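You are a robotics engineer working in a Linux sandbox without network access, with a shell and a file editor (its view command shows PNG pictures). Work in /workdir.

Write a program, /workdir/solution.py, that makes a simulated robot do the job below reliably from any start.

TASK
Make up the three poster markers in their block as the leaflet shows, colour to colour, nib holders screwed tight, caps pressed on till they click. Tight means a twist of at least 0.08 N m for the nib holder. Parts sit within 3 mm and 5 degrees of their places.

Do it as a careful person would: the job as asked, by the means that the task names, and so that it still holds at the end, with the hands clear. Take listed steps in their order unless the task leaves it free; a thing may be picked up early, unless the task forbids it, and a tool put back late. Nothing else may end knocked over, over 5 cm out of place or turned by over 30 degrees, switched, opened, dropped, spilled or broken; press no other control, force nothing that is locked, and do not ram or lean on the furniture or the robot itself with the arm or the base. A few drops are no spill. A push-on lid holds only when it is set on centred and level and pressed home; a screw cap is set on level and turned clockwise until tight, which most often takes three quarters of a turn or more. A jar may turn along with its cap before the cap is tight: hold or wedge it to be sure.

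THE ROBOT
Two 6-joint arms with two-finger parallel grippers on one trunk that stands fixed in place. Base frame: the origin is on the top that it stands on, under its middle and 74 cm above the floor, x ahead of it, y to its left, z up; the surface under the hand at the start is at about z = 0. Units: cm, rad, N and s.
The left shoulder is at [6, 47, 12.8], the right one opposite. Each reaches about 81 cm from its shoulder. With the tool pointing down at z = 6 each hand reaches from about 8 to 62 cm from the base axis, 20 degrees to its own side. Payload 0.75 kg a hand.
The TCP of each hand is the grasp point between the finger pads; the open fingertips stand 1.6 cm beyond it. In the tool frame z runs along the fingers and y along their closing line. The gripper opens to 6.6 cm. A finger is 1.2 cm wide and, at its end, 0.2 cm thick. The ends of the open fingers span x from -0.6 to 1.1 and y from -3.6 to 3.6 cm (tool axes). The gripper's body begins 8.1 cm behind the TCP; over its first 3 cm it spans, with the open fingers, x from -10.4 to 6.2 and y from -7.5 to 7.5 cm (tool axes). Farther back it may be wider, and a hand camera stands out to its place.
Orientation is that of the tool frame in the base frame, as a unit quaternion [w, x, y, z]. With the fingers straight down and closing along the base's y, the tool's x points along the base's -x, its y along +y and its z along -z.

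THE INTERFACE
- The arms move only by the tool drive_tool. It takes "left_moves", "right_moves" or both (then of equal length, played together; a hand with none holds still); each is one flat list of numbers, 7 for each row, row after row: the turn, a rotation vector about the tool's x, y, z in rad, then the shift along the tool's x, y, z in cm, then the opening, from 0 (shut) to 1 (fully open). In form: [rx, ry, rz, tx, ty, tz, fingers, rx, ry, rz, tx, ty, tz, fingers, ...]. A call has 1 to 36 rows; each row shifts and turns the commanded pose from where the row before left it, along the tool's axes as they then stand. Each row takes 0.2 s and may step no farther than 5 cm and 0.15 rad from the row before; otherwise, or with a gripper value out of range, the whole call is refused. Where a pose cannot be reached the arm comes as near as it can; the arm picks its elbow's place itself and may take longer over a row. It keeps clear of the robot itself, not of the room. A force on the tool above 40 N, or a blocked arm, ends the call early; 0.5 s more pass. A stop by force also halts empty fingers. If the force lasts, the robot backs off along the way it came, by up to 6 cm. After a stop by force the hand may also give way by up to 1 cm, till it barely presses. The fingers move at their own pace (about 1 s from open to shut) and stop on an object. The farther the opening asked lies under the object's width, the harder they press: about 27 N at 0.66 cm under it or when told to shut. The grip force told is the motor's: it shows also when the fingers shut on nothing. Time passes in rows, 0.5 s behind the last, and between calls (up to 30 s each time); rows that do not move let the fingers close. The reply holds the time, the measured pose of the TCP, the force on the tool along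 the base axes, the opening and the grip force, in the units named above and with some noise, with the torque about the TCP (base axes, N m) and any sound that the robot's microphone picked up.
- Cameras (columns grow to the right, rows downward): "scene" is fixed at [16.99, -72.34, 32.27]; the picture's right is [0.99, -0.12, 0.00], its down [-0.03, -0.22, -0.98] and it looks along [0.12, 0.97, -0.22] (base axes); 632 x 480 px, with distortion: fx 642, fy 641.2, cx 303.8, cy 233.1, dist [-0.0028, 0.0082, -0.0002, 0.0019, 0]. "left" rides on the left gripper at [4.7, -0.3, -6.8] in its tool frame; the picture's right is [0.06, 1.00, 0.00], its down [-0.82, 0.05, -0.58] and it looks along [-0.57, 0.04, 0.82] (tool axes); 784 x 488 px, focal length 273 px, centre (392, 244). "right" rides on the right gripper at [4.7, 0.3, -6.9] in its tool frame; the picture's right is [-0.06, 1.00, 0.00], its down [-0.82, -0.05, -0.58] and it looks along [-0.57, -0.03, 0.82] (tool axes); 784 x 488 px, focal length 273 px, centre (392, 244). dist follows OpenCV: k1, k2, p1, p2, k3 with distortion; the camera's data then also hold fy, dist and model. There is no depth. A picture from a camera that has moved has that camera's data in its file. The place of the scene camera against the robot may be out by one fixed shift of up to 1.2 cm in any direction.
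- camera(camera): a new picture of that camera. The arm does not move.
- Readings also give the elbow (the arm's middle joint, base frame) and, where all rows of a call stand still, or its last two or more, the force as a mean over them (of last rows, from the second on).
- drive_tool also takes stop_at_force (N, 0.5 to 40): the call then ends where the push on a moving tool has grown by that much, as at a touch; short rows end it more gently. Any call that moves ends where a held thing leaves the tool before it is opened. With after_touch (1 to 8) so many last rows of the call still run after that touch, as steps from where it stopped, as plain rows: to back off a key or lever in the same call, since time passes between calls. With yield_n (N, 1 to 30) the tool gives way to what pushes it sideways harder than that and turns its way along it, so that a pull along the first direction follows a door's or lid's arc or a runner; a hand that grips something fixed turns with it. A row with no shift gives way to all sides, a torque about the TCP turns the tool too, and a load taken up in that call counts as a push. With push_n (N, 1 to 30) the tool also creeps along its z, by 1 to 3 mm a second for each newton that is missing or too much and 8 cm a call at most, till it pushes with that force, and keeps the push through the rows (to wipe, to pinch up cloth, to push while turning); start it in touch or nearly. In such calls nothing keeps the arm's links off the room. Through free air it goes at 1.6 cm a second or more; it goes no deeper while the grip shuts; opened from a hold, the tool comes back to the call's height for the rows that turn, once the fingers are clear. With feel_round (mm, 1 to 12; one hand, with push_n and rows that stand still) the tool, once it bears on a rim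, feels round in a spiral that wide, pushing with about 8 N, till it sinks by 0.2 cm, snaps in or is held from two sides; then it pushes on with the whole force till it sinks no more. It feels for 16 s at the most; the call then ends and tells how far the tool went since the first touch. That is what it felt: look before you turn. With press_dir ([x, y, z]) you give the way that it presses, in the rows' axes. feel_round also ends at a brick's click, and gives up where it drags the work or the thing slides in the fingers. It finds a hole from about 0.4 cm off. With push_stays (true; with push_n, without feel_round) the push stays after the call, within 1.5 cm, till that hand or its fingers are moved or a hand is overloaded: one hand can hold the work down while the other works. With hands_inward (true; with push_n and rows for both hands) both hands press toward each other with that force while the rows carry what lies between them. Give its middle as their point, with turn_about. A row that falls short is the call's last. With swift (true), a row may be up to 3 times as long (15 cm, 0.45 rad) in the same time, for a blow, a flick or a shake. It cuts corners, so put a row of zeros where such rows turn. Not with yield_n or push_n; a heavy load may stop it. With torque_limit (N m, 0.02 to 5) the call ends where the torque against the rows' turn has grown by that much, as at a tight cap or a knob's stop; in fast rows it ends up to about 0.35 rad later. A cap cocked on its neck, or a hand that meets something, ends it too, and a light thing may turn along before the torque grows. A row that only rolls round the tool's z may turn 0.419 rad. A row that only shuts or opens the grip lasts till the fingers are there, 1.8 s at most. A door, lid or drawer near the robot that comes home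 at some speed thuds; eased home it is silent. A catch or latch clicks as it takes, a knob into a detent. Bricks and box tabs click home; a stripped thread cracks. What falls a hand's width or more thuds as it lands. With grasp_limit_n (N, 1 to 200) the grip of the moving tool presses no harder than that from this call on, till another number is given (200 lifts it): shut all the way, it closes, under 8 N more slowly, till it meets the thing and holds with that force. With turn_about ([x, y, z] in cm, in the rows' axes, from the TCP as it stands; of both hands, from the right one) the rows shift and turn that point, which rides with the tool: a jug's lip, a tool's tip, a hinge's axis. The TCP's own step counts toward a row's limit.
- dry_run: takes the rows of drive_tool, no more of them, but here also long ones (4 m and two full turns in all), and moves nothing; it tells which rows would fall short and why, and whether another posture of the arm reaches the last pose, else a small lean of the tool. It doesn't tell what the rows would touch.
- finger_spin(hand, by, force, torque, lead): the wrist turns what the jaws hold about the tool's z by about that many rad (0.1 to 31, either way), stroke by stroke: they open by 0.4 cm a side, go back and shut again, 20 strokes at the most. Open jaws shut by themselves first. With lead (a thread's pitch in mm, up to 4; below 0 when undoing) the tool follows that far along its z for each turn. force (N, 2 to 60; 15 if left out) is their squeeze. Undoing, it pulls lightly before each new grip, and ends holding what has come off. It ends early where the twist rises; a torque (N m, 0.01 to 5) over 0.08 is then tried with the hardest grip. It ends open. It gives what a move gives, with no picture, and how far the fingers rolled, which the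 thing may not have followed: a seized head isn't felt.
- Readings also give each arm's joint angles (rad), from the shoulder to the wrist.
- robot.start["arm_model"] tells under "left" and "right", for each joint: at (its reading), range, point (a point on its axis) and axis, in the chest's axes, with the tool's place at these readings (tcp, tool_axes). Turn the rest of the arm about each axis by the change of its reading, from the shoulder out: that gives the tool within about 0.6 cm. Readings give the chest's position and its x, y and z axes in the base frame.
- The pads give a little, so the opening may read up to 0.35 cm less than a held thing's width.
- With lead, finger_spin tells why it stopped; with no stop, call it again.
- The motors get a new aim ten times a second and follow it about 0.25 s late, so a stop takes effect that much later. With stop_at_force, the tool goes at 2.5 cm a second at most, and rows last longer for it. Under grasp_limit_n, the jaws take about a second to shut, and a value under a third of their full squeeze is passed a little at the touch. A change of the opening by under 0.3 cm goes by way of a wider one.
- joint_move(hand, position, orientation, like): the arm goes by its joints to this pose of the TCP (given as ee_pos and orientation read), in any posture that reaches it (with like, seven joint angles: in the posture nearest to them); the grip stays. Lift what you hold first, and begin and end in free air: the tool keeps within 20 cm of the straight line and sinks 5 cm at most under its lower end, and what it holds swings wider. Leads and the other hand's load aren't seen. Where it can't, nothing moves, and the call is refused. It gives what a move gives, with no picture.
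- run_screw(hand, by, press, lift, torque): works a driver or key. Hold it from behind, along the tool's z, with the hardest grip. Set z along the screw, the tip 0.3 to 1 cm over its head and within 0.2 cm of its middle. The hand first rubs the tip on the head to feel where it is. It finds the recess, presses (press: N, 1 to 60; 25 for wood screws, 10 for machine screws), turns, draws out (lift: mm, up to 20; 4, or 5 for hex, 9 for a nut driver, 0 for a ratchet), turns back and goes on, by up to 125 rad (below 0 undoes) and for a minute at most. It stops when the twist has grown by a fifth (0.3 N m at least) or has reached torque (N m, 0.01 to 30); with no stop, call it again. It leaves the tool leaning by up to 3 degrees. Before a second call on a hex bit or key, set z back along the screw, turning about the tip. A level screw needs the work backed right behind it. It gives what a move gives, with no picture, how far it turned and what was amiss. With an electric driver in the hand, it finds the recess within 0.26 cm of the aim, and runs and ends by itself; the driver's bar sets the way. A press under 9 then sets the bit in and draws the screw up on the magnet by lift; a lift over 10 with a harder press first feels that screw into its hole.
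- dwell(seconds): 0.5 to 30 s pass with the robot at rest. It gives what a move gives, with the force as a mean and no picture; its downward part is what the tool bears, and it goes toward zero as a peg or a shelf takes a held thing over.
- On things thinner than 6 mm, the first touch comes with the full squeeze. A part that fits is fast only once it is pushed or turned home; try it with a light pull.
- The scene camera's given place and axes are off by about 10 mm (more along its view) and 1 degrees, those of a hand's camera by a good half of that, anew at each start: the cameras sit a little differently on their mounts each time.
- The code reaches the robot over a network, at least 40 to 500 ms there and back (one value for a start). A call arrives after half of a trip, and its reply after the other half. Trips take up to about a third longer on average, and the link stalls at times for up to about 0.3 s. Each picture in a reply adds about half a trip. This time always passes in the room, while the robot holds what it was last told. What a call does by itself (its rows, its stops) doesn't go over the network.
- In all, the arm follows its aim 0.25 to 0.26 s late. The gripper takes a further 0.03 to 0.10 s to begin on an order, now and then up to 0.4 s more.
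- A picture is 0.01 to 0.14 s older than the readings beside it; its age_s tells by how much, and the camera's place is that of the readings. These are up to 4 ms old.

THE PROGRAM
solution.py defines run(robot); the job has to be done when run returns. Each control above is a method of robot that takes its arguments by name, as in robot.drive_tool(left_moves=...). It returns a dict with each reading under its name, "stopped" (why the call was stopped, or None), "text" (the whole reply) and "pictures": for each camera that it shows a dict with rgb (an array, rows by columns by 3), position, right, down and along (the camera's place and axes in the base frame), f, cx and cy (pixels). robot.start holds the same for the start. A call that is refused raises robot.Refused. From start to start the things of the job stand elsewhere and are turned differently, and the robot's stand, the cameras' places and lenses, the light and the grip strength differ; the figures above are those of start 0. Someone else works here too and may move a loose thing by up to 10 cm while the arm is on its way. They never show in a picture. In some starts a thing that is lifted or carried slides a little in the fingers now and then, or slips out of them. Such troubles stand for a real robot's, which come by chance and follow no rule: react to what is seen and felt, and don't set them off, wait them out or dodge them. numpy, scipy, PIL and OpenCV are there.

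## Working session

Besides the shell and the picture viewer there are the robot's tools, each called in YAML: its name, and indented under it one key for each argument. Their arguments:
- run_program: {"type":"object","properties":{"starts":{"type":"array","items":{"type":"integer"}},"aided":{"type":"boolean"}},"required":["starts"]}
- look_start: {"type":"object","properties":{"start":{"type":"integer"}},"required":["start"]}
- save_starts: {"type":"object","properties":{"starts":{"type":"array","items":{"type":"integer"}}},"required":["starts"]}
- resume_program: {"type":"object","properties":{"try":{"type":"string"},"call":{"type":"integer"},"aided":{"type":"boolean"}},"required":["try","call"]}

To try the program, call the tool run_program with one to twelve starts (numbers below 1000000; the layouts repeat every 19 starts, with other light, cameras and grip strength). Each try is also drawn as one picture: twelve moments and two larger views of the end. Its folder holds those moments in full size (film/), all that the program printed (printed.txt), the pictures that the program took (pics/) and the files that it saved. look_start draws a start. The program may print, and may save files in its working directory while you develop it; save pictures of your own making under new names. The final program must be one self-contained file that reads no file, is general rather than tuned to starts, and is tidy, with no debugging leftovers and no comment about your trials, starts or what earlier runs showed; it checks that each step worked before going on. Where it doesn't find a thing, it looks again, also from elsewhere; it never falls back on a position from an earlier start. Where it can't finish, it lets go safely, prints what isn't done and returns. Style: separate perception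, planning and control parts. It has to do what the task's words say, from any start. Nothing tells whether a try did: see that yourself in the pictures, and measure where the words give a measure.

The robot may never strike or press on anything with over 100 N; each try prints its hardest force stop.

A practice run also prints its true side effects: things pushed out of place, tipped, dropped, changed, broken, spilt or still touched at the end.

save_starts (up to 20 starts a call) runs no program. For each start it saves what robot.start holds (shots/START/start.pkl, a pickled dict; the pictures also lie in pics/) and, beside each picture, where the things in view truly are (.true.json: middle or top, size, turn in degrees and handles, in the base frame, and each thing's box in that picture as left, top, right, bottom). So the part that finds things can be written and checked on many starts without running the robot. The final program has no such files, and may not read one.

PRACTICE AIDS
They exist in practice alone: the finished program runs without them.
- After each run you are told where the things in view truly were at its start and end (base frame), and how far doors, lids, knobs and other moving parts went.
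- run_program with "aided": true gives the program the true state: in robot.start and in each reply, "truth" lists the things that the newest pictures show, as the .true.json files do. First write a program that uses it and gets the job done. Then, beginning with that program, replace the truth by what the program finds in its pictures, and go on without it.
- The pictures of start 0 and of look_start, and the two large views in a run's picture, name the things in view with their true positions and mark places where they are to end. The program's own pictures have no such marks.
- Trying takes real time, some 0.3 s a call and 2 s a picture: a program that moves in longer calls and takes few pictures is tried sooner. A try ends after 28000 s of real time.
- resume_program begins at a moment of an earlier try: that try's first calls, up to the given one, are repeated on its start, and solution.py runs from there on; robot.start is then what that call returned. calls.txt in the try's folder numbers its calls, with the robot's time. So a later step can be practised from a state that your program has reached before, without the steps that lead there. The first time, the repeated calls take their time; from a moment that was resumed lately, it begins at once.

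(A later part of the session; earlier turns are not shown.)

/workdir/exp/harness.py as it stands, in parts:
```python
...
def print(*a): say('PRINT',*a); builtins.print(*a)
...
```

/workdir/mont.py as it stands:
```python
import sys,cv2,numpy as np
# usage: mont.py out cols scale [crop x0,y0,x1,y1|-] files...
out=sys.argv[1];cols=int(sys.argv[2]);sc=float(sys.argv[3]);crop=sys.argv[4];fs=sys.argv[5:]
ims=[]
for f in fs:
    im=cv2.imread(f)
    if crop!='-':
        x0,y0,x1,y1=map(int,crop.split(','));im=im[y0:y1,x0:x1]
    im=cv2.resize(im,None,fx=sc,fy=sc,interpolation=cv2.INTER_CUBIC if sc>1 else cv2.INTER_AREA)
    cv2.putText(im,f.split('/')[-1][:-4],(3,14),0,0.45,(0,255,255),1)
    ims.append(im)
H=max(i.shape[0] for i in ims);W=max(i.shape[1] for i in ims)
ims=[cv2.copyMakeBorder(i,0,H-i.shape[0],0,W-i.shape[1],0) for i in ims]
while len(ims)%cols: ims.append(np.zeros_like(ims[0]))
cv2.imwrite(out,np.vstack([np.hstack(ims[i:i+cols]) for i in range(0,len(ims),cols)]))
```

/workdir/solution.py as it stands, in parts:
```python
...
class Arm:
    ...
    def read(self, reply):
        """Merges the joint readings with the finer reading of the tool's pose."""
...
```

run_program:
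  starts: [142,143,144,145,146,147,148,149,150,151,152,153]
  aided: false

```text
start 142: the program ran to its end; ended at 841 s after 409 calls; force stops 0; side effects: none; picture: runs/058_start142/film.png
truly, at the start (base frame, cm): marker block middle [26.9, 16.7, 1.7], turned -19.0 degrees; marker barrel middle [37.9, 40.1, 1.1], turned -98.0 degrees; ink cartridge middle [37.3, -2.1, 6.4], turned -98.0 degrees; marker barrel middle [27.5, 26.6, 1.1], turned -90.0 degrees; ink cartridge middle [36.7, -6.6, 6.4], turned -98.0 degrees; marker barrel middle [22.7, 33.7, 1.1], turned -61.0 degrees; ink cartridge middle [37.9, 2.3, 6.4], turned -98.0 degrees; nib holder middle [26.5, 6.3, 2.7], turned 2.0 degrees; marker cap middle [28.8, -0.4, 1.6], turned 136.0 degrees; nib holder middle [10.9, -8.0, 2.7], turned -159.0 degrees; marker cap middle [18.5, 5.9, 1.6], turned 33.0 degrees; nib holder middle [37.0, 27.2, 2.7], turned 67.0 degrees; marker cap middle [17.9, -3.5, 1.6], turned 157.0 degrees; cartridge holder middle [37.3, -2.1, 2.0], turned -98.0 degrees; memo cube middle [26.5, -26.5, 2.5], turned -87.0 degrees; memo cube middle [36.0, -27.0, 2.5], turned -94.0 degrees
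truly, at the end (base frame, cm): marker block middle [26.9, 16.8, 1.7], turned -20.0 degrees; marker barrel middle [21.0, 18.8, 5.9], turned -21.0 degrees; marker barrel middle [26.9, 16.7, 5.9], turned 158.0 degrees; marker barrel middle [32.7, 14.7, 5.9], turned 159.0 degrees; nib holder middle [21.0, 18.8, 12.7], turned 8.0 degrees; marker cap middle [21.0, 18.8, 14.7], turned 140.0 degrees; nib holder middle [26.9, 16.7, 12.7], turned -120.0 degrees; marker cap middle [26.9, 16.7, 14.7], turned 56.0 degrees; nib holder middle [32.7, 14.7, 12.7], turned 46.0 degrees; marker cap middle [32.7, 14.7, 14.7], turned -176.0 degrees; memo cube middle [26.0, -36.0, 2.5], turned -85.0 degrees; memo cube middle [35.5, -36.5, 2.5], turned -96.0 degrees; memo cube middle [26.5, -26.5, 2.5], turned -87.0 degrees; memo cube middle [36.0, -27.0, 2.5], turned -94.0 degrees; display base middle [29.5, -55.0, 1.8], turned -90.0 degrees; divider middle [41.6, -51.0, 2.3], turned -90.0 degrees
Setback: the green barrel is not where it was.
All three markers are made up.

start 143: the program ran to its end; ended at 873 s after 463 calls; force stops 0; side effects: none; picture: runs/058_start143/film.png
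truly, at the start (base frame, cm): marker block middle [13.8, 1.5, 1.7], turned 92.0 degrees; marker barrel middle [26.2, 30.2, 1.1], turned -88.0 degrees; ink cartridge middle [31.1, -22.6, 6.4], turned -94.0 degrees; marker barrel middle [28.2, 10.6, 1.1], turned -95.0 degrees; ink cartridge middle [30.8, -27.1, 6.4], turned -94.0 degrees; marker barrel middle [32.8, 23.6, 1.1], turned -88.0 degrees; ink cartridge middle [31.4, -18.1, 6.4], turned -94.0 degrees; nib holder middle [32.9, 0.3, 2.7], turned 118.0 degrees; marker cap middle [23.6, -2.2, 1.6], turned -155.0 degrees; nib holder middle [39.3, 2.1, 2.7], turned -15.0 degrees; marker cap middle [19.9, -30.5, 1.6], turned -167.0 degrees; nib holder middle [21.9, -22.6, 2.7], turned 135.0 degrees; marker cap middle [12.4, -34.2, 1.6], turned 60.0 degrees; cartridge holder middle [31.1, -22.6, 2.0], turned -94.0 degrees; marker leaflet middle [56.9, 3.5, 13.3], turned -93.0 degrees; memo cube middle [31.0, -37.0, 2.5], turned -94.0 degrees
truly, at the end (base frame, cm): marker block middle [13.8, 1.5, 1.7], turned 92.0 degrees; marker barrel middle [14.0, -4.7, 5.9], turned 91.0 degrees; marker barrel middle [13.8, 1.5, 5.9], turned 90.0 degrees; marker barrel middle [13.6, 7.7, 5.9], turned 90.0 degrees; nib holder middle [14.0, -4.7, 12.7], turned 144.0 degrees; marker cap middle [14.0, -4.7, 14.7], turned -109.0 degrees; nib holder middle [13.8, 1.5, 12.7], turned -29.0 degrees; marker cap middle [13.8, 1.5, 14.7], turned 179.0 degrees; nib holder middle [13.6, 7.7, 12.7], turned 139.0 degrees; marker cap middle [13.6, 7.7, 14.7], turned -160.0 degrees; memo cube middle [31.0, -37.0, 2.5], turned -94.0 degrees; memo cube middle [30.5, -46.5, 2.5], turned -96.0 degrees; memo cube middle [21.5, -36.5, 2.5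], turned -87.0 degrees; memo cube middle [21.0, -46.0, 2.5], turned -85.0 degrees; cartridge holder middle [31.0, -22.6, 2.0], turned -94.0 degrees; divider middle [36.6, -61.0, 2.3], turned -90.0 degrees
Setback: the right arm was stopped.
All three markers are made up.

start 144: the program ran to its end; ended at 869 s after 468 calls; force stops 0; side effects: none; picture: runs/058_start144/film.png
truly, at the start (base frame, cm): marker block middle [12.0, 13.0, 1.7], turned 178.0 degrees; marker barrel middle [29.3, 33.5, 1.1], turned -74.0 degrees; ink cartridge middle [35.0, -15.6, 6.4], turned -118.0 degrees; marker barrel middle [35.3, 23.4, 1.1], turned -90.0 degrees; ink cartridge middle [32.9, -19.6, 6.4], turned -118.0 degrees; marker barrel middle [14.4, 29.0, 1.1], turned -114.0 degrees; ink cartridge middle [37.1, -11.6, 6.4], turned -118.0 degrees; nib holder middle [24.1, -11.9, 2.7], turned -10.0 degrees; marker cap middle [18.6, 21.9, 1.6], turned 91.0 degrees; nib holder middle [24.5, 1.4, 2.7], turned -116.0 degrees; marker cap middle [42.9, -28.1, 1.6], turned 48.0 degrees; nib holder middle [17.6, 3.6, 2.7], turned 34.0 degrees; marker cap middle [40.6, 1.8, 1.6], turned -6.0 degrees; cartridge holder middle [35.0, -15.6, 2.0], turned -118.0 degrees; marker leaflet middle [57.7, 0.2, 13.3], turned -89.0 degrees; memo cube middle [31.0, -32.0, 2.5], turned -94.0 degrees
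truly, at the end (base frame, cm): marker block middle [12.0, 13.1, 1.7], turned 177.0 degrees; marker barrel middle [18.2, 12.8, 5.9], turned 86.0 degrees; marker barrel middle [12.0, 13.1, 5.9], turned 177.0 degrees; marker barrel middle [5.8, 13.4, 5.9], turned -94.0 degrees; nib holder middle [18.2, 12.8, 12.7], turned 2.0 degrees; marker cap middle [18.2, 12.8, 14.7], turned 61.0 degrees; nib holder middle [12.0, 13.1, 12.7], turned -128.0 degrees; marker cap middle [12.0, 13.1, 14.7], turned 64.0 degrees; nib holder middle [5.8, 13.4, 12.7], turned 15.0 degrees; marker cap middle [5.8, 13.4, 14.7], turned 18.0 degrees; memo cube middle [30.5, -41.5, 2.5], turned -96.0 degrees; memo cube middle [21.0, -41.0, 2.5], turned -85.0 degrees; memo cube middle [31.0, -32.0, 2.5], turned -94.0 degrees; memo cube middle [21.5, -31.5, 2.5], turned -87.0 degrees; divider middle [36.6, -56.0, 2.3], turned -90.0 degrees; display base middle [24.5, -60.0, 1.8], turned -90.0 degrees
All three markers are made up.

start 145: the program ran to its end; ended at 871 s after 492 calls; force stops 0; side effects: none; picture: runs/058_start145/film.png
truly, at the start (base frame, cm): marker block middle [19.4, -1.1, 1.7], turned 5.0 degrees; marker barrel middle [37.7, 30.1, 1.1], turned -107.0 degrees; ink cartridge middle [36.3, -23.0, 6.4], turned -87.0 degrees; marker barrel middle [21.4, 16.4, 1.1], turned -76.0 degrees; ink cartridge middle [36.5, -27.5, 6.4], turned -87.0 degrees; marker barrel middle [19.6, 24.7, 1.1], turned -105.0 degrees; ink cartridge middle [36.0, -18.5, 6.4], turned -87.0 degrees; nib holder middle [37.2, -3.8, 2.7], turned 131.0 degrees; marker cap middle [19.8, 7.6, 1.6], turned 42.0 degrees; nib holder middle [32.6, 8.9, 2.7], turned 124.0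 degrees; marker cap middle [15.7, -13.9, 1.6], turned 58.0 degrees; nib holder middle [22.3, -17.8, 2.7], turned 61.0 degrees; marker cap middle [25.1, -12.3, 1.6], turned -57.0 degrees; cartridge holder middle [36.3, -23.0, 2.0], turned -87.0 degrees; marker leaflet middle [54.8, 3.5, 13.3], turned -101.0 degrees; memo cube middle [31.0, -37.0, 2.5], turned -94.0 degrees
truly, at the end (base frame, cm): marker block middle [19.5, -1.3, 1.7], turned 4.0 degrees; marker barrel middle [13.3, -1.8, 5.9], turned 4.0 degrees; ink cartridge middle [13.2, -1.7, 7.0], turned -37.0 degrees; marker barrel middle [19.5, -1.3, 5.9], turned -177.0 degrees; marker barrel middle [25.6, -0.8, 5.9], turned -86.0 degrees; nib holder middle [13.3, -1.8, 12.7], turned 147.0 degrees; marker cap middle [13.3, -1.8, 14.7], turned 33.0 degrees; nib holder middle [19.5, -1.3, 12.7], turned 106.0 degrees; marker cap middle [19.5, -1.3, 14.7], turned 91.0 degrees; nib holder middle [25.6, -0.8, 12.7], turned 63.0 degrees; marker cap middle [25.6, -0.8, 14.7], turned -43.0 degrees; memo cube middle [31.0, -37.0, 2.5], turned -94.0 degrees; memo cube middle [30.5, -46.5, 2.5], turned -96.0 degrees; memo cube middle [21.5, -36.5, 2.5], turned -87.0 degrees; memo cube middle [21.0, -46.0, 2.5], turned -85.0 degrees; cartridge holder middle [36.2, -23.0, 2.0], turned -87.0 degrees
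All three markers are made up.

start 146: the program ran to its end; ended at 852 s after 449 calls; force stops 0; side effects: none; picture: runs/058_start146/film.png
truly, at the start (base frame, cm): marker block middle [27.5, 6.9, 1.7], turned 164.0 degrees; marker barrel middle [14.6, 35.0, 1.1], turned -95.0 degrees; ink cartridge middle [26.3, -9.5, 6.4], turned -99.0 degrees; marker barrel middle [35.3, 25.4, 1.1], turned -119.0 degrees; ink cartridge middle [25.6, -14.0, 6.4], turned -99.0 degrees; marker barrel middle [20.0, 25.9, 1.1], turned -86.0 degrees; ink cartridge middle [27.1, -5.1, 6.4], turned -99.0 degrees; nib holder middle [12.8, -5.9, 2.7], turned 11.0 degrees; marker cap middle [10.0, 3.1, 1.6], turned -132.0 degrees; nib holder middle [45.7, -8.5, 2.7], turned -75.0 degrees; marker cap middle [18.8, -11.8, 1.6], turned -152.0 degrees; nib holder middle [44.8, -21.9, 2.7], turned -62.0 degrees; marker cap middle [10.1, -14.1, 1.6], turned -172.0 degrees; cartridge holder middle [26.3, -9.5, 2.0], turned -99.0 degrees; memo cube middle [31.0, -27.0, 2.5], turned -94.0 degrees; memo cube middle [21.5, -26.5, 2.5], turned -87.0 degrees
truly, at the end (base frame, cm): marker block middle [27.6, 7.0, 1.7], turned 163.0 degrees; marker barrel middle [33.5, 5.2, 5.9], turned 164.0 degrees; marker barrel middle [27.6, 7.0, 5.9], turned 163.0 degrees; marker barrel middle [21.6, 8.7, 5.9], turned -107.0 degrees; nib holder middle [33.5, 5.2, 12.7], turned 39.0 degrees; marker cap middle [33.5, 5.2, 14.7], turned 107.0 degrees; nib holder middle [27.6, 7.0, 12.7], turned -46.0 degrees; marker cap middle [27.6, 7.0, 14.7], turned 177.0 degrees; nib holder middle [21.6, 8.7, 12.7], turned -14.0 degrees; marker cap middle [21.6, 8.7, 14.7], turned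 -150.0 degrees; memo cube middle [30.5, -36.5, 2.5], turned -96.0 degrees; divider middle [36.6, -51.0, 2.3], turned -90.0 degrees; memo cube middle [31.0, -27.0, 2.5], turned -94.0 degrees; display base middle [24.5, -55.0, 1.8], turned -90.0 degrees; divider middle [36.6, -55.0, 2.3], turned -90.0 degrees; memo cube middle [21.5, -26.5, 2.5], turned -87.0 degrees
All three markers are made up.

start 147: the program ran to its end; ended at 942 s after 547 calls; force stops 0; side effects: none; picture: runs/058_start147/film.png
truly, at the start (base frame, cm): marker block middle [28.6, 13.5, 1.7], turned 165.0 degrees; marker barrel middle [15.4, 31.7, 1.1], turned -103.0 degrees; ink cartridge middle [35.2, -12.4, 6.4], turned -100.0 degrees; marker barrel middle [29.7, 23.8, 1.1], turned -105.0 degrees; ink cartridge middle [34.5, -16.8, 6.4], turned -100.0 degrees; marker barrel middle [34.5, 31.9, 1.1], turned -126.0 degrees; ink cartridge middle [36.0, -8.0, 6.4], turned -100.0 degrees; nib holder middle [20.9, -2.3, 2.7], turned 111.0 degrees; marker cap middle [12.4, -18.8, 1.6], turned 61.0 degrees; nib holder middle [28.0, -2.4, 2.7], turned -21.0 degrees; marker cap middle [47.1, -12.3, 1.6], turned 1.0 degrees; nib holder middle [33.3, 2.7, 2.7], turned -136.0 degrees; marker cap middle [21.7, -14.7, 1.6], turned 42.0 degrees; cartridge holder middle [35.2, -12.4, 2.0], turned -100.0 degrees; marker leaflet middle [51.7, 16.0, 13.3], turned -92.0 degrees; memo cube middle [31.0, -27.0, 2.5], turned -94.0 degrees
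truly, at the end (base frame, cm): marker block middle [28.7, 13.4, 1.7], turned 165.0 degrees; marker barrel middle [34.7, 11.8, 5.9], turned 164.0 degrees; marker barrel middle [28.7, 13.5, 5.9], turned 164.0 degrees; marker barrel middle [22.7, 15.1, 5.9], turned -107.0 degrees; nib holder middle [34.7, 11.8, 12.7], turned 155.0 degrees; marker cap middle [34.7, 11.8, 14.7], turned 105.0 degrees; nib holder middle [28.7, 13.5, 12.7], turned -10.0 degrees; marker cap middle [28.7, 13.5, 14.7], turned -2.0 degrees; nib holder middle [22.7, 15.1, 12.7], turned -144.0 degrees; marker cap middle [22.7, 15.1, 14.7], turned 49.0 degrees; memo cube middle [30.5, -36.5, 2.5], turned -96.0 degrees; memo cube middle [21.0, -36.0, 2.5], turned -85.0 degrees; divider middle [36.6, -51.0, 2.3], turned -90.0 degrees; memo cube middle [31.0, -27.0, 2.5], turned -94.0 degrees; display base middle [24.5, -55.0, 1.8], turned -90.0 degrees; divider middle [36.6, -55.0, 2.3], turned -90.0 degrees
Setback: the green cartridge does not go in.
Setback: the green cartridge has shifted in the fingers.
Setback: the red cap is not where it was.
All three markers are made up.

start 148: the program ran to its end; ended at 828 s after 466 calls; force stops 0; side effects: none; picture: runs/058_start148/film.png
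truly, at the start (base frame, cm): marker block middle [27.9, 10.7, 1.7], turned -174.0 degrees; marker barrel middle [12.8, 22.7, 1.1], turned -92.0 degrees; ink cartridge middle [36.8, -17.0, 6.4], turned -90.0 degrees; marker barrel middle [31.1, 20.0, 1.1], turned -104.0 degrees; ink cartridge middle [36.8, -21.5, 6.4], turned -90.0 degrees; marker barrel middle [22.1, 30.0, 1.1], turned -110.0 degrees; ink cartridge middle [36.8, -12.5, 6.4], turned -90.0 degrees; nib holder middle [32.2, -4.0, 2.7], turned 128.0 degrees; marker cap middle [19.8, -5.3, 1.6], turned 13.0 degrees; nib holder middle [13.8, -12.1, 2.7], turned 85.0 degrees; marker cap middle [39.5, -33.9, 1.6], turned -169.0 degrees; nib holder middle [38.1, 0.8, 2.7], turned -159.0 degrees; marker cap middle [28.9, -11.3, 1.6], turned -1.0 degrees; cartridge holder middle [36.8, -17.0, 2.0], turned -90.0 degrees; memo cube middle [31.0, -32.0, 2.5], turned -94.0 degrees; memo cube middle [21.5, -31.5, 2.5], turned -87.0 degrees
truly, at the end (base frame, cm): marker block middle [27.9, 10.8, 1.7], turned -174.0 degrees; marker barrel middle [34.1, 11.5, 5.9], turned -175.0 degrees; marker barrel middle [27.9, 10.8, 5.9], turned -85.0 degrees; marker barrel middle [21.8, 10.1, 5.9], turned -84.0 degrees; nib holder middle [34.1, 11.5, 12.7], turned 136.0 degrees; marker cap middle [34.1, 11.5, 14.7], turned 38.0 degrees; nib holder middle [27.9, 10.8, 12.7], turned 122.0 degrees; marker cap middle [27.9, 10.8, 14.7], turned 30.0 degrees; nib holder middle [21.8, 10.1, 12.7], turned -177.0 degrees; marker cap middle [21.8, 10.1, 14.7], turned -7.0 degrees; memo cube middle [30.5, -41.5, 2.5], turned -96.0 degrees; memo cube middle [21.0, -41.0, 2.5], turned -85.0 degrees; memo cube middle [31.0, -32.0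, 2.5], turned -94.0 degrees; memo cube middle [21.5, -31.5, 2.5], turned -87.0 degrees; divider middle [36.6, -56.0, 2.3], turned -90.0 degrees; display base middle [24.5, -60.0, 1.8], turned -90.0 degrees
All three markers are made up.

start 149: the program ran to its end; ended at 812 s after 460 calls; force stops 0; side effects: none; picture: runs/058_start149/film.png
truly, at the start (base frame, cm): marker block middle [14.4, 1.2, 1.7], turned -77.0 degrees; marker barrel middle [26.9, 31.7, 1.1], turned -92.0 degrees; ink cartridge middle [29.5, -13.4, 6.4], turned -88.0 degrees; marker barrel middle [28.2, 14.6, 1.1], turned -122.0 degrees; ink cartridge middle [29.6, -17.9, 6.4], turned -88.0 degrees; marker barrel middle [17.9, 24.1, 1.1], turned -68.0 degrees; ink cartridge middle [29.3, -8.9, 6.4], turned -88.0 degrees; nib holder middle [33.4, -28.2, 2.7], turned 121.0 degrees; marker cap middle [34.7, 4.2, 1.6], turned -175.0 degrees; nib holder middle [30.0, 4.4, 2.7], turned -121.0 degrees; marker cap middle [38.2, -0.4, 1.6], turned 49.0 degrees; nib holder middle [15.9, -28.9, 2.7], turned 69.0 degrees; marker cap middle [36.5, -15.0, 1.6], turned 40.0 degrees; cartridge holder middle [29.5, -13.4, 2.0], turned -88.0 degrees; marker leaflet middle [55.1, -7.2, 13.3], turned -99.0 degrees; memo cube middle [31.0, -37.0, 2.5], turned -94.0 degrees
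truly, at the end (base frame, cm): marker block middle [14.2, 1.3, 1.7], turned -79.0 degrees; marker barrel middle [13.0, 7.3, 5.9], turned 102.0 degrees; marker barrel middle [14.2, 1.3, 5.9], turned 100.0 degrees; marker barrel middle [15.4, -4.8, 5.9], turned 102.0 degrees; nib holder middle [13.0, 7.3, 12.7], turned -42.0 degrees; marker cap middle [13.0, 7.3, 14.7], turned 162.0 degrees; nib holder middle [14.2, 1.3, 12.7], turned -169.0 degrees; marker cap middle [14.2, 1.3, 14.7], turned 75.0 degrees; nib holder middle [15.4, -4.8, 12.7], turned 50.0 degrees; marker cap middle [15.4, -4.8, 14.7], turned 100.0 degrees; memo cube middle [31.0, -37.0, 2.5], turned -94.0 degrees; memo cube middle [30.5, -46.5, 2.5], turned -96.0 degrees; memo cube middle [21.5, -36.5, 2.5], turned -87.0 degrees; memo cube middle [21.0, -46.0, 2.5], turned -85.0 degrees; divider middle [36.6, -61.0, 2.3], turned -90.0 degrees; display base middle [24.5, -65.0, 1.8], turned -90.0 degrees
All three markers are made up.

start 150: the program ran to its end; ended at 867 s after 468 calls; force stops 0; side effects: none; picture: runs/058_start150/film.png
truly, at the start (base frame, cm): marker block middle [33.5, 3.1, 1.7], turned 82.0 degrees; marker barrel middle [36.0, 34.4, 1.1], turned -110.0 degrees; ink cartridge middle [40.3, -19.4, 6.4], turned -84.0 degrees; marker barrel middle [27.4, 21.9, 1.1], turned -105.0 degrees; ink cartridge middle [40.7, -23.9, 6.4], turned -84.0 degrees; marker barrel middle [22.1, 30.4, 1.1], turned -100.0 degrees; ink cartridge middle [39.8, -14.9, 6.4], turned -84.0 degrees; nib holder middle [18.2, -0.2, 2.7], turned -128.0 degrees; marker cap middle [23.0, -7.0, 1.6], turned 132.0 degrees; nib holder middle [45.2, 15.8, 2.7], turned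 30.0 degrees; marker cap middle [7.2, -10.2, 1.6], turned 87.0 degrees; nib holder middle [47.6, -13.5, 2.7], turned -108.0 degrees; marker cap middle [12.3, -15.1, 1.6], turned 118.0 degrees; cartridge holder middle [40.3, -19.4, 2.0], turned -84.0 degrees; memo cube middle [26.5, -31.5, 2.5], turned -87.0 degrees; memo cube middle [36.0, -32.0, 2.5], turned -94.0 degrees
truly, at the end (base frame, cm): marker block middle [33.5, 3.1, 1.7], turned 82.0 degrees; marker barrel middle [32.6, -3.1, 5.9], turned -100.0 degrees; marker barrel middle [33.5, 3.0, 5.9], turned -99.0 degrees; marker barrel middle [34.4, 9.2, 5.9], turned -99.0 degrees; nib holder middle [32.6, -3.1, 12.7], turned -152.0 degrees; marker cap middle [32.6, -3.1, 14.7], turned 105.0 degrees; nib holder middle [33.5, 3.0, 12.7], turned 21.0 degrees; marker cap middle [33.5, 3.0, 14.7], turned 113.0 degrees; nib holder middle [34.4, 9.2, 12.7], turned -45.0 degrees; marker cap middle [34.4, 9.2, 14.7], turned 153.0 degrees; memo cube middle [26.0, -41.0, 2.5], turned -85.0 degrees; memo cube middle [35.5, -41.5, 2.5], turned -96.0 degrees; memo cube middle [26.5, -31.5, 2.5], turned -87.0 degrees; memo cube middle [36.0, -32.0, 2.5], turned -94.0 degrees; display base middle [29.5, -60.0, 1.8], turned -90.0 degrees; divider middle [41.6, -56.0, 2.3], turned -90.0 degrees
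Setback: the red cap is not where it was.
All three markers are made up.

start 151: the program ran to its end; ended at 760 s after 437 calls; force stops 0; side effects: none; picture: runs/058_start151/film.png
truly, at the start (base frame, cm): marker block middle [12.5, -22.2, 1.7], turned -65.0 degrees; marker barrel middle [17.7, 17.8, 1.1], turned -69.0 degrees; ink cartridge middle [37.7, -21.9, 6.4], turned -100.0 degrees; marker barrel middle [18.4, 7.9, 1.1], turned -80.0 degrees; ink cartridge middle [36.9, -26.4, 6.4], turned -100.0 degrees; marker barrel middle [34.0, 17.6, 1.1], turned -99.0 degrees; ink cartridge middle [38.4, -17.5, 6.4], turned -100.0 degrees; nib holder middle [42.9, -0.4, 2.7], turned -123.0 degrees; marker cap middle [33.3, -7.3, 1.6], turned 136.0 degrees; nib holder middle [32.1, 5.0, 2.7], turned -73.0 degrees; marker cap middle [26.3, -14.9, 1.6], turned -116.0 degrees; nib holder middle [25.4, -1.6, 2.7], turned -19.0 degrees; marker cap middle [27.4, -9.2, 1.6], turned -50.0 degrees; memo cube middle [36.0, -42.0, 2.5], turned -94.0 degrees; memo cube middle [26.5, -41.5, 2.5], turned -87.0 degrees; memo cube middle [35.5, -51.5, 2.5], turned -96.0 degrees
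truly, at the end (base frame, cm): marker block middle [12.5, -22.4, 1.7], turned -65.0 degrees; marker barrel middle [10.0, -16.7, 5.9], turned -66.0 degrees; marker barrel middle [12.5, -22.4, 5.9], turned -157.0 degrees; marker barrel middle [15.1, -28.0, 5.9], turned -156.0 degrees; nib holder middle [10.0, -16.7, 12.7], turned -81.0 degrees; marker cap middle [10.0, -16.7, 14.7], turned 160.0 degrees; nib holder middle [12.5, -22.4, 12.7], turned 75.0 degrees; marker cap middle [12.5, -22.4, 14.7], turned -106.0 degrees; nib holder middle [15.1, -28.0, 12.7], turned -34.0 degrees; marker cap middle [15.1, -28.0, 14.7], turned -55.0 degrees; memo cube middle [26.5, -41.5, 2.5], turned -87.0 degrees; memo cube middle [36.0, -42.0, 2.5], turned -94.0 degrees; memo cube middle [26.0, -51.0, 2.5], turned -85.0 degrees; memo cube middle [35.5, -51.5, 2.5], turned -96.0 degrees; cartridge holder middle [37.4, -22.1, 2.0], turned -100.0 degrees; divider middle [41.6, -66.0, 2.3], turned -90.0 degrees
All three markers are made up.

start 152: the program ran to its end; ended at 787 s after 418 calls; force stops 0; side effects: none; picture: runs/058_start152/film.png
truly, at the start (base frame, cm): marker block middle [24.8, 9.0, 1.7], turned 165.0 degrees; marker barrel middle [32.3, 35.0, 1.1], turned -85.0 degrees; ink cartridge middle [30.9, -19.4, 6.4], turned -75.0 degrees; marker barrel middle [17.8, 21.4, 1.1], turned -116.0 degrees; ink cartridge middle [32.1, -23.8, 6.4], turned -75.0 degrees; marker barrel middle [38.4, 28.3, 1.1], turned -104.0 degrees; ink cartridge middle [29.7, -15.1, 6.4], turned -75.0 degrees; nib holder middle [22.9, -10.1, 2.7], turned -55.0 degrees; marker cap middle [46.6, 0.8, 1.6], turned 56.0 degrees; nib holder middle [29.9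, -6.6, 2.7], turned 134.0 degrees; marker cap middle [46.1, 5.5, 1.6], turned 71.0 degrees; nib holder middle [9.9, 0.5, 2.7], turned 100.0 degrees; marker cap middle [36.0, -3.9, 1.6], turned -21.0 degrees; cartridge holder middle [30.9, -19.4, 2.0], turned -75.0 degrees; memo cube middle [36.0, -32.0, 2.5], turned -94.0 degrees; memo cube middle [26.5, -31.5, 2.5], turned -87.0 degrees
truly, at the end (base frame, cm): marker block middle [24.8, 9.0, 1.7], turned 165.0 degrees; marker barrel middle [30.8, 7.4, 5.9], turned 163.0 degrees; marker barrel middle [24.8, 9.0, 5.9], turned 165.0 degrees; marker barrel middle [18.8, 10.7, 5.9], turned -106.0 degrees; nib holder middle [30.8, 7.4, 12.7], turned -41.0 degrees; marker cap middle [30.8, 7.4, 14.7], turned 52.0 degrees; nib holder middle [24.8, 9.0, 12.7], turned -61.0 degrees; marker cap middle [24.8, 9.0, 14.7], turned 174.0 degrees; nib holder middle [18.8, 10.7, 12.7], turned -7.0 degrees; marker cap middle [18.8, 10.7, 14.7], turned 114.0 degrees; memo cube middle [26.0, -41.0, 2.5], turned -85.0 degrees; memo cube middle [35.5, -41.5, 2.5], turned -96.0 degrees; memo cube middle [26.5, -31.5, 2.5], turned -87.0 degrees; memo cube middle [36.0, -32.0, 2.5], turned -94.0 degrees; divider middle [41.6, -56.0, 2.3], turned -90.0 degrees; display base middle [29.5, -60.0, 1.8], turned -90.0 degrees
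All three markers are made up.

start 153: the program ran to its end; ended at 859 s after 469 calls; force stops 0; side effects: none; picture: runs/058_start153/film.png
truly, at the start (base frame, cm): marker block middle [33.0, 8.1, 1.7], turned -88.0 degrees; marker barrel middle [28.8, 41.7, 1.1], turned -76.0 degrees; ink cartridge middle [37.9, -11.0, 6.4], turned -90.0 degrees; marker barrel middle [19.6, 21.2, 1.1], turned -100.0 degrees; ink cartridge middle [37.9, -15.5, 6.4], turned -90.0 degrees; marker barrel middle [18.9, 33.8, 1.1], turned -98.0 degrees; ink cartridge middle [37.9, -6.5, 6.4], turned -90.0 degrees; nib holder middle [24.7, 6.6, 2.7], turned -1.0 degrees; marker cap middle [22.9, 11.0, 1.6], turned -63.0 degrees; nib holder middle [16.0, -16.0, 2.7], turned -91.0 degrees; marker cap middle [22.2, -9.1, 1.6], turned 58.0 degrees; nib holder middle [52.7, -23.3, 2.7], turned -56.0 degrees; marker cap middle [22.1, -17.5, 1.6], turned -127.0 degrees; cartridge holder middle [37.9, -11.0, 2.0], turned -90.0 degrees; memo cube middle [36.0, -27.0, 2.5], turned -94.0 degrees; memo cube middle [26.5, -26.5, 2.5], turned -87.0 degrees
truly, at the end (base frame, cm): marker block middle [32.9, 8.1, 1.7], turned -89.0 degrees; marker barrel middle [32.8, 14.3, 5.9], turned -90.0 degrees; marker barrel middle [32.9, 8.1, 5.9], turned 180.0 degrees; marker barrel middle [33.1, 1.9, 5.9], turned -90.0 degrees; nib holder middle [32.8, 14.3, 12.7], turned 164.0 degrees; marker cap middle [32.8, 14.3, 14.7], turned 27.0 degrees; nib holder middle [32.9, 8.1, 12.7], turned -106.0 degrees; marker cap middle [32.9, 8.1, 14.7], turned -120.0 degrees; nib holder middle [33.1, 1.9, 12.7], turned -21.0 degrees; marker cap middle [33.1, 1.9, 14.7], turned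 -145.0 degrees; memo cube middle [26.0, -36.0, 2.5], turned -85.0 degrees; memo cube middle [35.5, -36.5, 2.5], turned -96.0 degrees; memo cube middle [26.5, -26.5, 2.5], turned -87.0 degrees; display base middle [29.5, -55.0, 1.8], turned -90.0 degrees; memo cube middle [36.0, -27.0, 2.5], turned -94.0 degrees; divider middle [41.6, -51.0, 2.3], turned -90.0 degrees
All three markers are made up.
```

```bash
cd /workdir; ls runs/058_start143/film; grep -v -E 'drive_tool$|camera$' runs/058_start143/calls.txt | head -20; ./py - <<'E'
import cv2,numpy as np,glob
ims=[]
for s in range(142,154):
    f=sorted(glob.glob('runs/058_start%d/film/*'%s))[-1]
    im=cv2.imread('runs/058_start%d/film.png'%s)
    f=[x for x in sorted(glob.glob('runs/058_start%d/film/*.*g'%s))]
    im=cv2.imread(f[11] if len(f)>11 else f[-1]); h,w=im.shape[:2]
    im=cv2.resize(im[int(h*.15):int(h*.95),int(w*.15):],(400,290),interpolation=cv2.INTER_AREA); im=np.clip(im*1.4,0,255).astype(np.uint8)
    cv2.putText(im,str(s),(5,20),0,.7,(0,255,255),2); ims.append(im)
cv2.imwrite('view/a.png',np.vstack([np.hstack(ims[i:i+4]) for i in (0,4,8)]))
E
```

```text
00_0s.png
01_28s.png
02_84s.png
03_118s.png
04_149s.png
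05_212s.png
06_268s.png
07_378s.png
08_469s.png
09_584s.png
10_806s.png
11_873s.png
```

View /workdir/view/a.png

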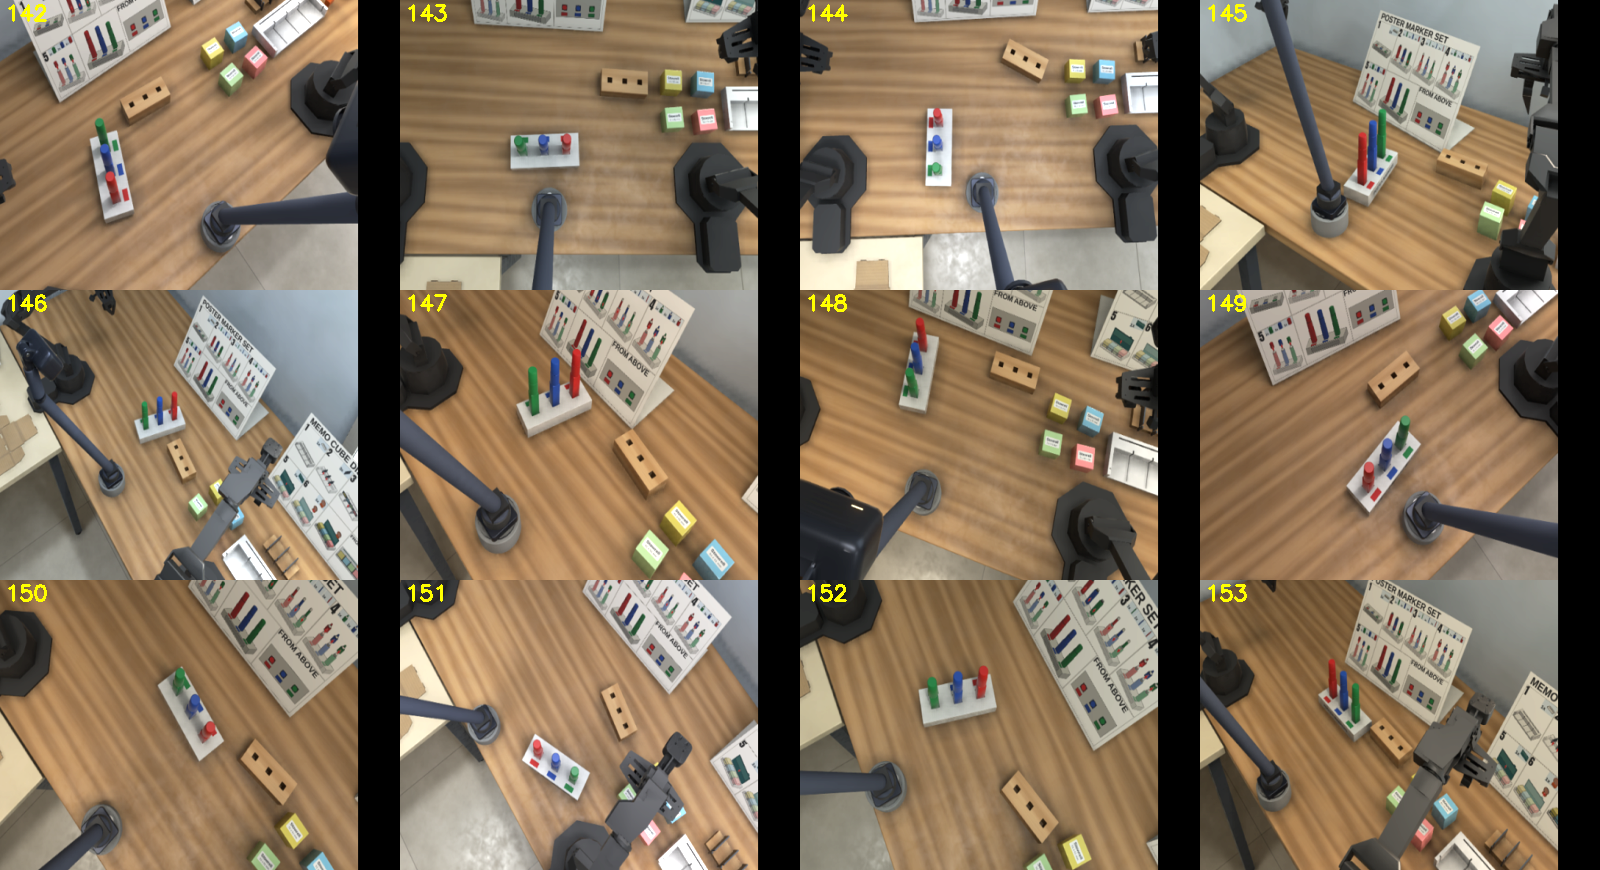

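```bash
cd /workdir && for s in 147 143; do ls runs/058_start$s/pics | grep png | tr '\n' ' ' | sed 's/.png//g; s/_left/L/g; s/_right/R/g'; echo; done
```

```text
000L 000R 000_scene 003L 004R 009L 011L 014L 016L 019L 023R 025R 028R 030R 033R 037L 045L 047L 056L 059L 068L 075L 078L 085L 087L 097L 100L 107L 113L 116L 123L 125L 133L 137R 143R 146R 156R 158R 166R 168R 178R 182L 189L 191L 197L 202L 210L 215L 220L 228L 230L 232L 234L 237L 239L 243L 245L 247L 250L 252L 254L 260L 263L 271L 273L 282L 284L 290L 292L 299L 301L 305L 307L 359L 361L 367L 370L 377L 379L 383L 385L 432L 435L 441L 443L 449L 451L 455L 457L 513L 516L 522L 524L 526L 528L 530L 532L 540L 542L 552L 555R 562R 564R 574R 577L 585L 587L 596L 
000L 000R 000_scene 003L 004R 009L 011L 014L 016L 019L 023R 025R 028R 030R 033R 037L 048L 050L 061L 064L 072L 074L 085L 089L 097L 100L 110L 115R 122R 124R 134R 137R 143R 146R 156R 158R 165R 167R 174R 177R 183R 188R 194R 196R 200R 204L 259L 264R 270R 272R 279R 281R 285R 287R 342R 346L 352L 354L 362L 364L 368L 372R 429R 432R 439R 441R 443R 445R 448R 450R 457R 459R 469R 472R 479R 483R 492R 494R 501R 503R 511R 
```

```bash
cd /workdir && P=runs/058_start147/pics; ./py mont.py view/a.png 5 1.3 270,0,510,330 $P/182_left.png $P/189_left.png $P/191_left.png $P/197_left.png $P/202_left.png $P/210_left.png $P/215_left.png $P/220_left.png $P/260_left.png $P/263_left.png;  P=runs/058_start143/pics; ./py mont.py view/b.png 4 .5 - $P/183_right.png $P/188_right.png $P/429_right.png $P/432_right.png $P/439_right.png $P/441_right.png $P/450_right.png $P/457_right.png
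```

```text
(no output)
```

View /workdir/view/a.png

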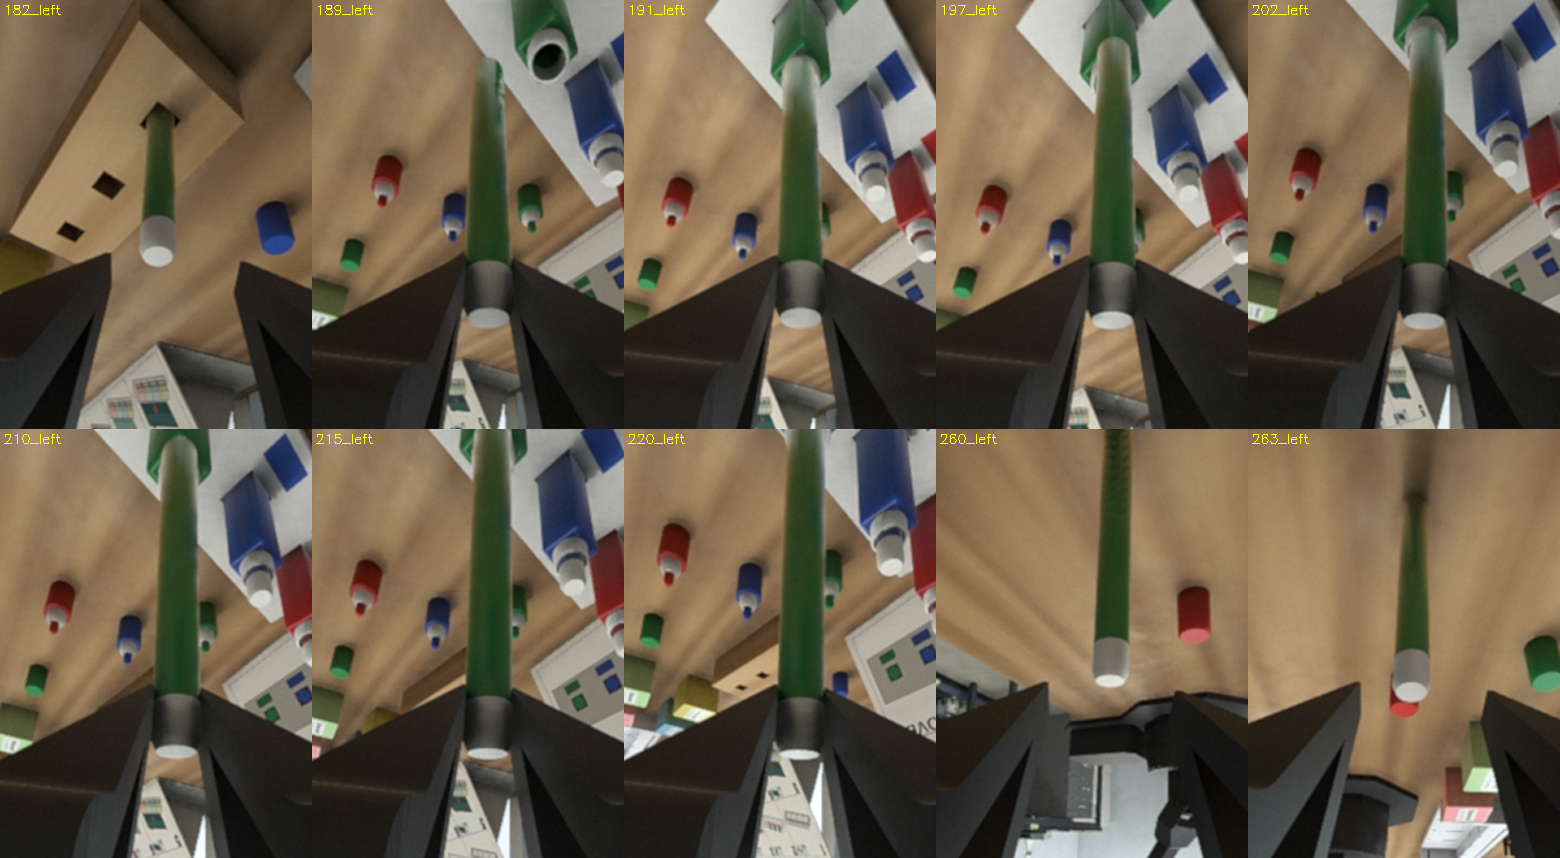

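```bash
cd /workdir && cmp solution.py solution_058.py && echo same && wc -l solution.py && ./py -c "import ast;ast.parse(open('solution.py').read());print('ok')" && grep -n -i -E "open\(|pickle|truth|imwrite|\.save\(|start [0-9]|trial|debug|TODO" solution.py | head -20
```

```text
same
2413 solution.py
ok
```

```bash
cd /workdir && grep -n -E "^(class |def |# )" solution.py | head -150; sed -n 1,40p solution.py
```

```text
8:# ======================================================================
9:# Geometry: poses are 4 x 4 matrices, lengths are cm, angles are rad
10:# ======================================================================
16:def unit(v):
21:def norm(v):
25:def rot(vector):
29:def rotvec(matrix):
33:def pose(position=(0, 0, 0), rotation=None):
41:def inv(t):
45:def apply(t, points):
49:def twist(x):
54:def untwist(t):
58:def shifted(t, shift):
62:def turned(t, vector, about):
68:def between(a, b, share):
73:def align(a, b):
81:def angle(a, b):
85:def wrap(a, period=2 * np.pi):
89:def heading(v):
93:def swing(a, b, axis):
98:def main_direction(points):
102:def gauss_newton(residuals, x, rounds=4, step=1e-4):
116:class Chain:
189:def balls(points, radius):
194:def solid(frame, half, rounding=0.0):
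199:def rod(a, b, radius):
203:class Room:
245:# ======================================================================
246:# Perception: pictures, colours and the fitting of outlines to edges
247:# ======================================================================
254:def ramp(x, low, high):
258:class View:
389:class Outline:
430:class Matches:
473:class Fit:
505:# ======================================================================
506:# Perception: the shapes of the parts and of the fingers
507:# ======================================================================
518:def box_corners(low, high):
523:def tag_centre(slot):
527:def block_outline(eye, empty):
541:def finger_outline(width):
553:def finger_hulls(width):
562:class Turned:
637:class Barrel:
686:def tinted_middle(shape):
691:def part_solids(shape, frame):
696:# ======================================================================
697:# Perception: finding the fingers, the block and the parts in pictures
698:# ======================================================================
700:def level_pose(x, y, yaw=0.0, z=0.0):
704:def levelled(frame):
708:def lying_pose(shape, middle, yaw):
713:def settled(seen, resting):
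719:def fit_mount(pictures, given, near=None):
737:def fit_block(view, guess, hidden, empty, level=False):
747:def find_tags(view, hidden):
761:def find_block(view, hidden, empty=(-1, 0, 1), cover=None):
781:def read_tags(view, block, hidden):
793:# ======================================================================
794:# Perception: what stands where
795:# ======================================================================
801:class Part:
853:class Scene:
944:def triangulate(views, part, room):
955:def fit_loose(view, part, room, reaches=(14, 10, 6, 4, 2), stray=(0.8, 0.8, 0.2)):
964:def fit_held(view, part, tool, grasp):
990:def fit_marker(view, scene, colour, axis, stray=0.5, held=None):
1015:def table_tint(views):
1022:def leaning_board(cells):
1034:def find_clutter(views, known):
1060:def paint(view, part, room):
1076:def presence(view, part, room):
1085:def find_perched(view, part, room):
1096:def hollowness(view, part, end):
1106:def either_way(view, part, score):
1113:def standing_guesses(view, blob, kind, floor):
1123:def lying_guesses(view, blob, kind, floor):
1131:def leaning_guesses(view, blob, kind):
1144:def can_rest(part, room):
1151:def guesses(view, blob, kind, colour, room, anyhow):
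1161:def sightings(view, wanted, room, anyhow):
1192:def alike(a, b):
1196:def find_parts(views, wanted, room, known=(), anyhow=False):
1216:def holder_pose(parts, last=None):
1224:def white_balance(views, block):
1232:# ======================================================================
1233:# Planning: free room, grips, routes and the way of a part to its place
1234:# ======================================================================
1244:def tool_pose(position, azimuth=0.0, tilt=0.0):
1249:def backed(tool, distance):
1253:def shell(low, high, spacing=1.7):
1271:def hand_balls(*openings):
1276:def lowest(frame, local):
1281:def part_balls(shape, frame):
1287:def arm_solids(chain, q):
1294:def robot_solids(chains):
1300:def posture(chain, tool):
1308:def strain(q):
1313:def crowding(clearance):
1317:def home_posture(chain):
1322:def joint_steps(chain, a, b, spacing):
1329:def route(chain, start, goal, room, hand, margin):
1364:def paced(chain, waypoints, room, hand):
1375:def survey_poses(chain, further=False):
1382:def in_picture(camera, points):
1388:def lookouts(chain, mount, room, tool, hand, load, watched):
1405:def sweep(chain, q, point, room, hand):
1420:def nearest(path, q):
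1424:class Grip:
1440:def grips_for(arms, kind, heights):
1445:class Stance:
1453:class Rest:
1514:def cheapest(stances):
1518:class InHand:
1528:def free_spots(room, chains, count=3):
1541:def stopovers(kind, room, chains):
1554:def plan_moves(start, goal, grips, between_rests):
1580:class Rule:
1612:# ======================================================================
1613:# Control: one arm
1614:# ======================================================================
1620:def read_pose(reply, side):
1625:def camera_pose(picture):
1630:class Arm:
1739:class Shot:
1756:def calibrate(arms, shots, block):
1779:# ======================================================================
1780:# Control: moving, looking, picking up and putting down
1781:# ======================================================================
1783:class Setback(Exception):
1787:class Hands:
2024:class Fitting:
2125:class Screwing:
2209:# ======================================================================
2210:# Control: the job, step by step as in the leaflet
2211:# ======================================================================
2216:class Job(Hands):
2412:def run(robot):
import functools
import itertools

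import cv2
import numpy as np
from scipy.spatial.transform import Rotation

# ======================================================================
# Geometry: poses are 4 x 4 matrices, lengths are cm, angles are rad
# ======================================================================

X, Y, Z = np.eye(3)
DEG = np.pi / 180


def unit(v):
    v = np.asarray(v, float)
    return v / np.maximum(np.linalg.norm(v, axis=-1, keepdims=True), 1e-12)


def norm(v):
    return float(np.linalg.norm(v))


def rot(vector):
    return cv2.Rodrigues(np.asarray(vector, float))[0]


def rotvec(matrix):
    return Rotation.from_matrix(matrix[:3, :3]).as_rotvec()


def pose(position=(0, 0, 0), rotation=None):
    t = np.eye(4)
    t[:3, 3] = position
    if rotation is not None:
        t[:3, :3] = rotation[:3, :3]
    return t
```

```bash
cd /workdir && cat lg.sh; ls -d */ | head -40; ls -dt tries/* 2>/dev/null | head -15; grep -n "was stopped" solution.py
```

```text
#!/bin/bash
# lg.sh run [regex to keep] [width]
sed 's/  */ /g; s/\[ /[/g; s/ \]/]/g' /workdir/runs/$1/log.txt | grep -E "${2:-.}" | grep -v -E "${4:-NOTHING}" | cut -c1-${3:-170}
bak/
exp/
pics/
runs/
shots/
src/
src_ctx4/
start0/
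view/
1818:            raise Setback(f"the {arm.side} arm was stopped")
```

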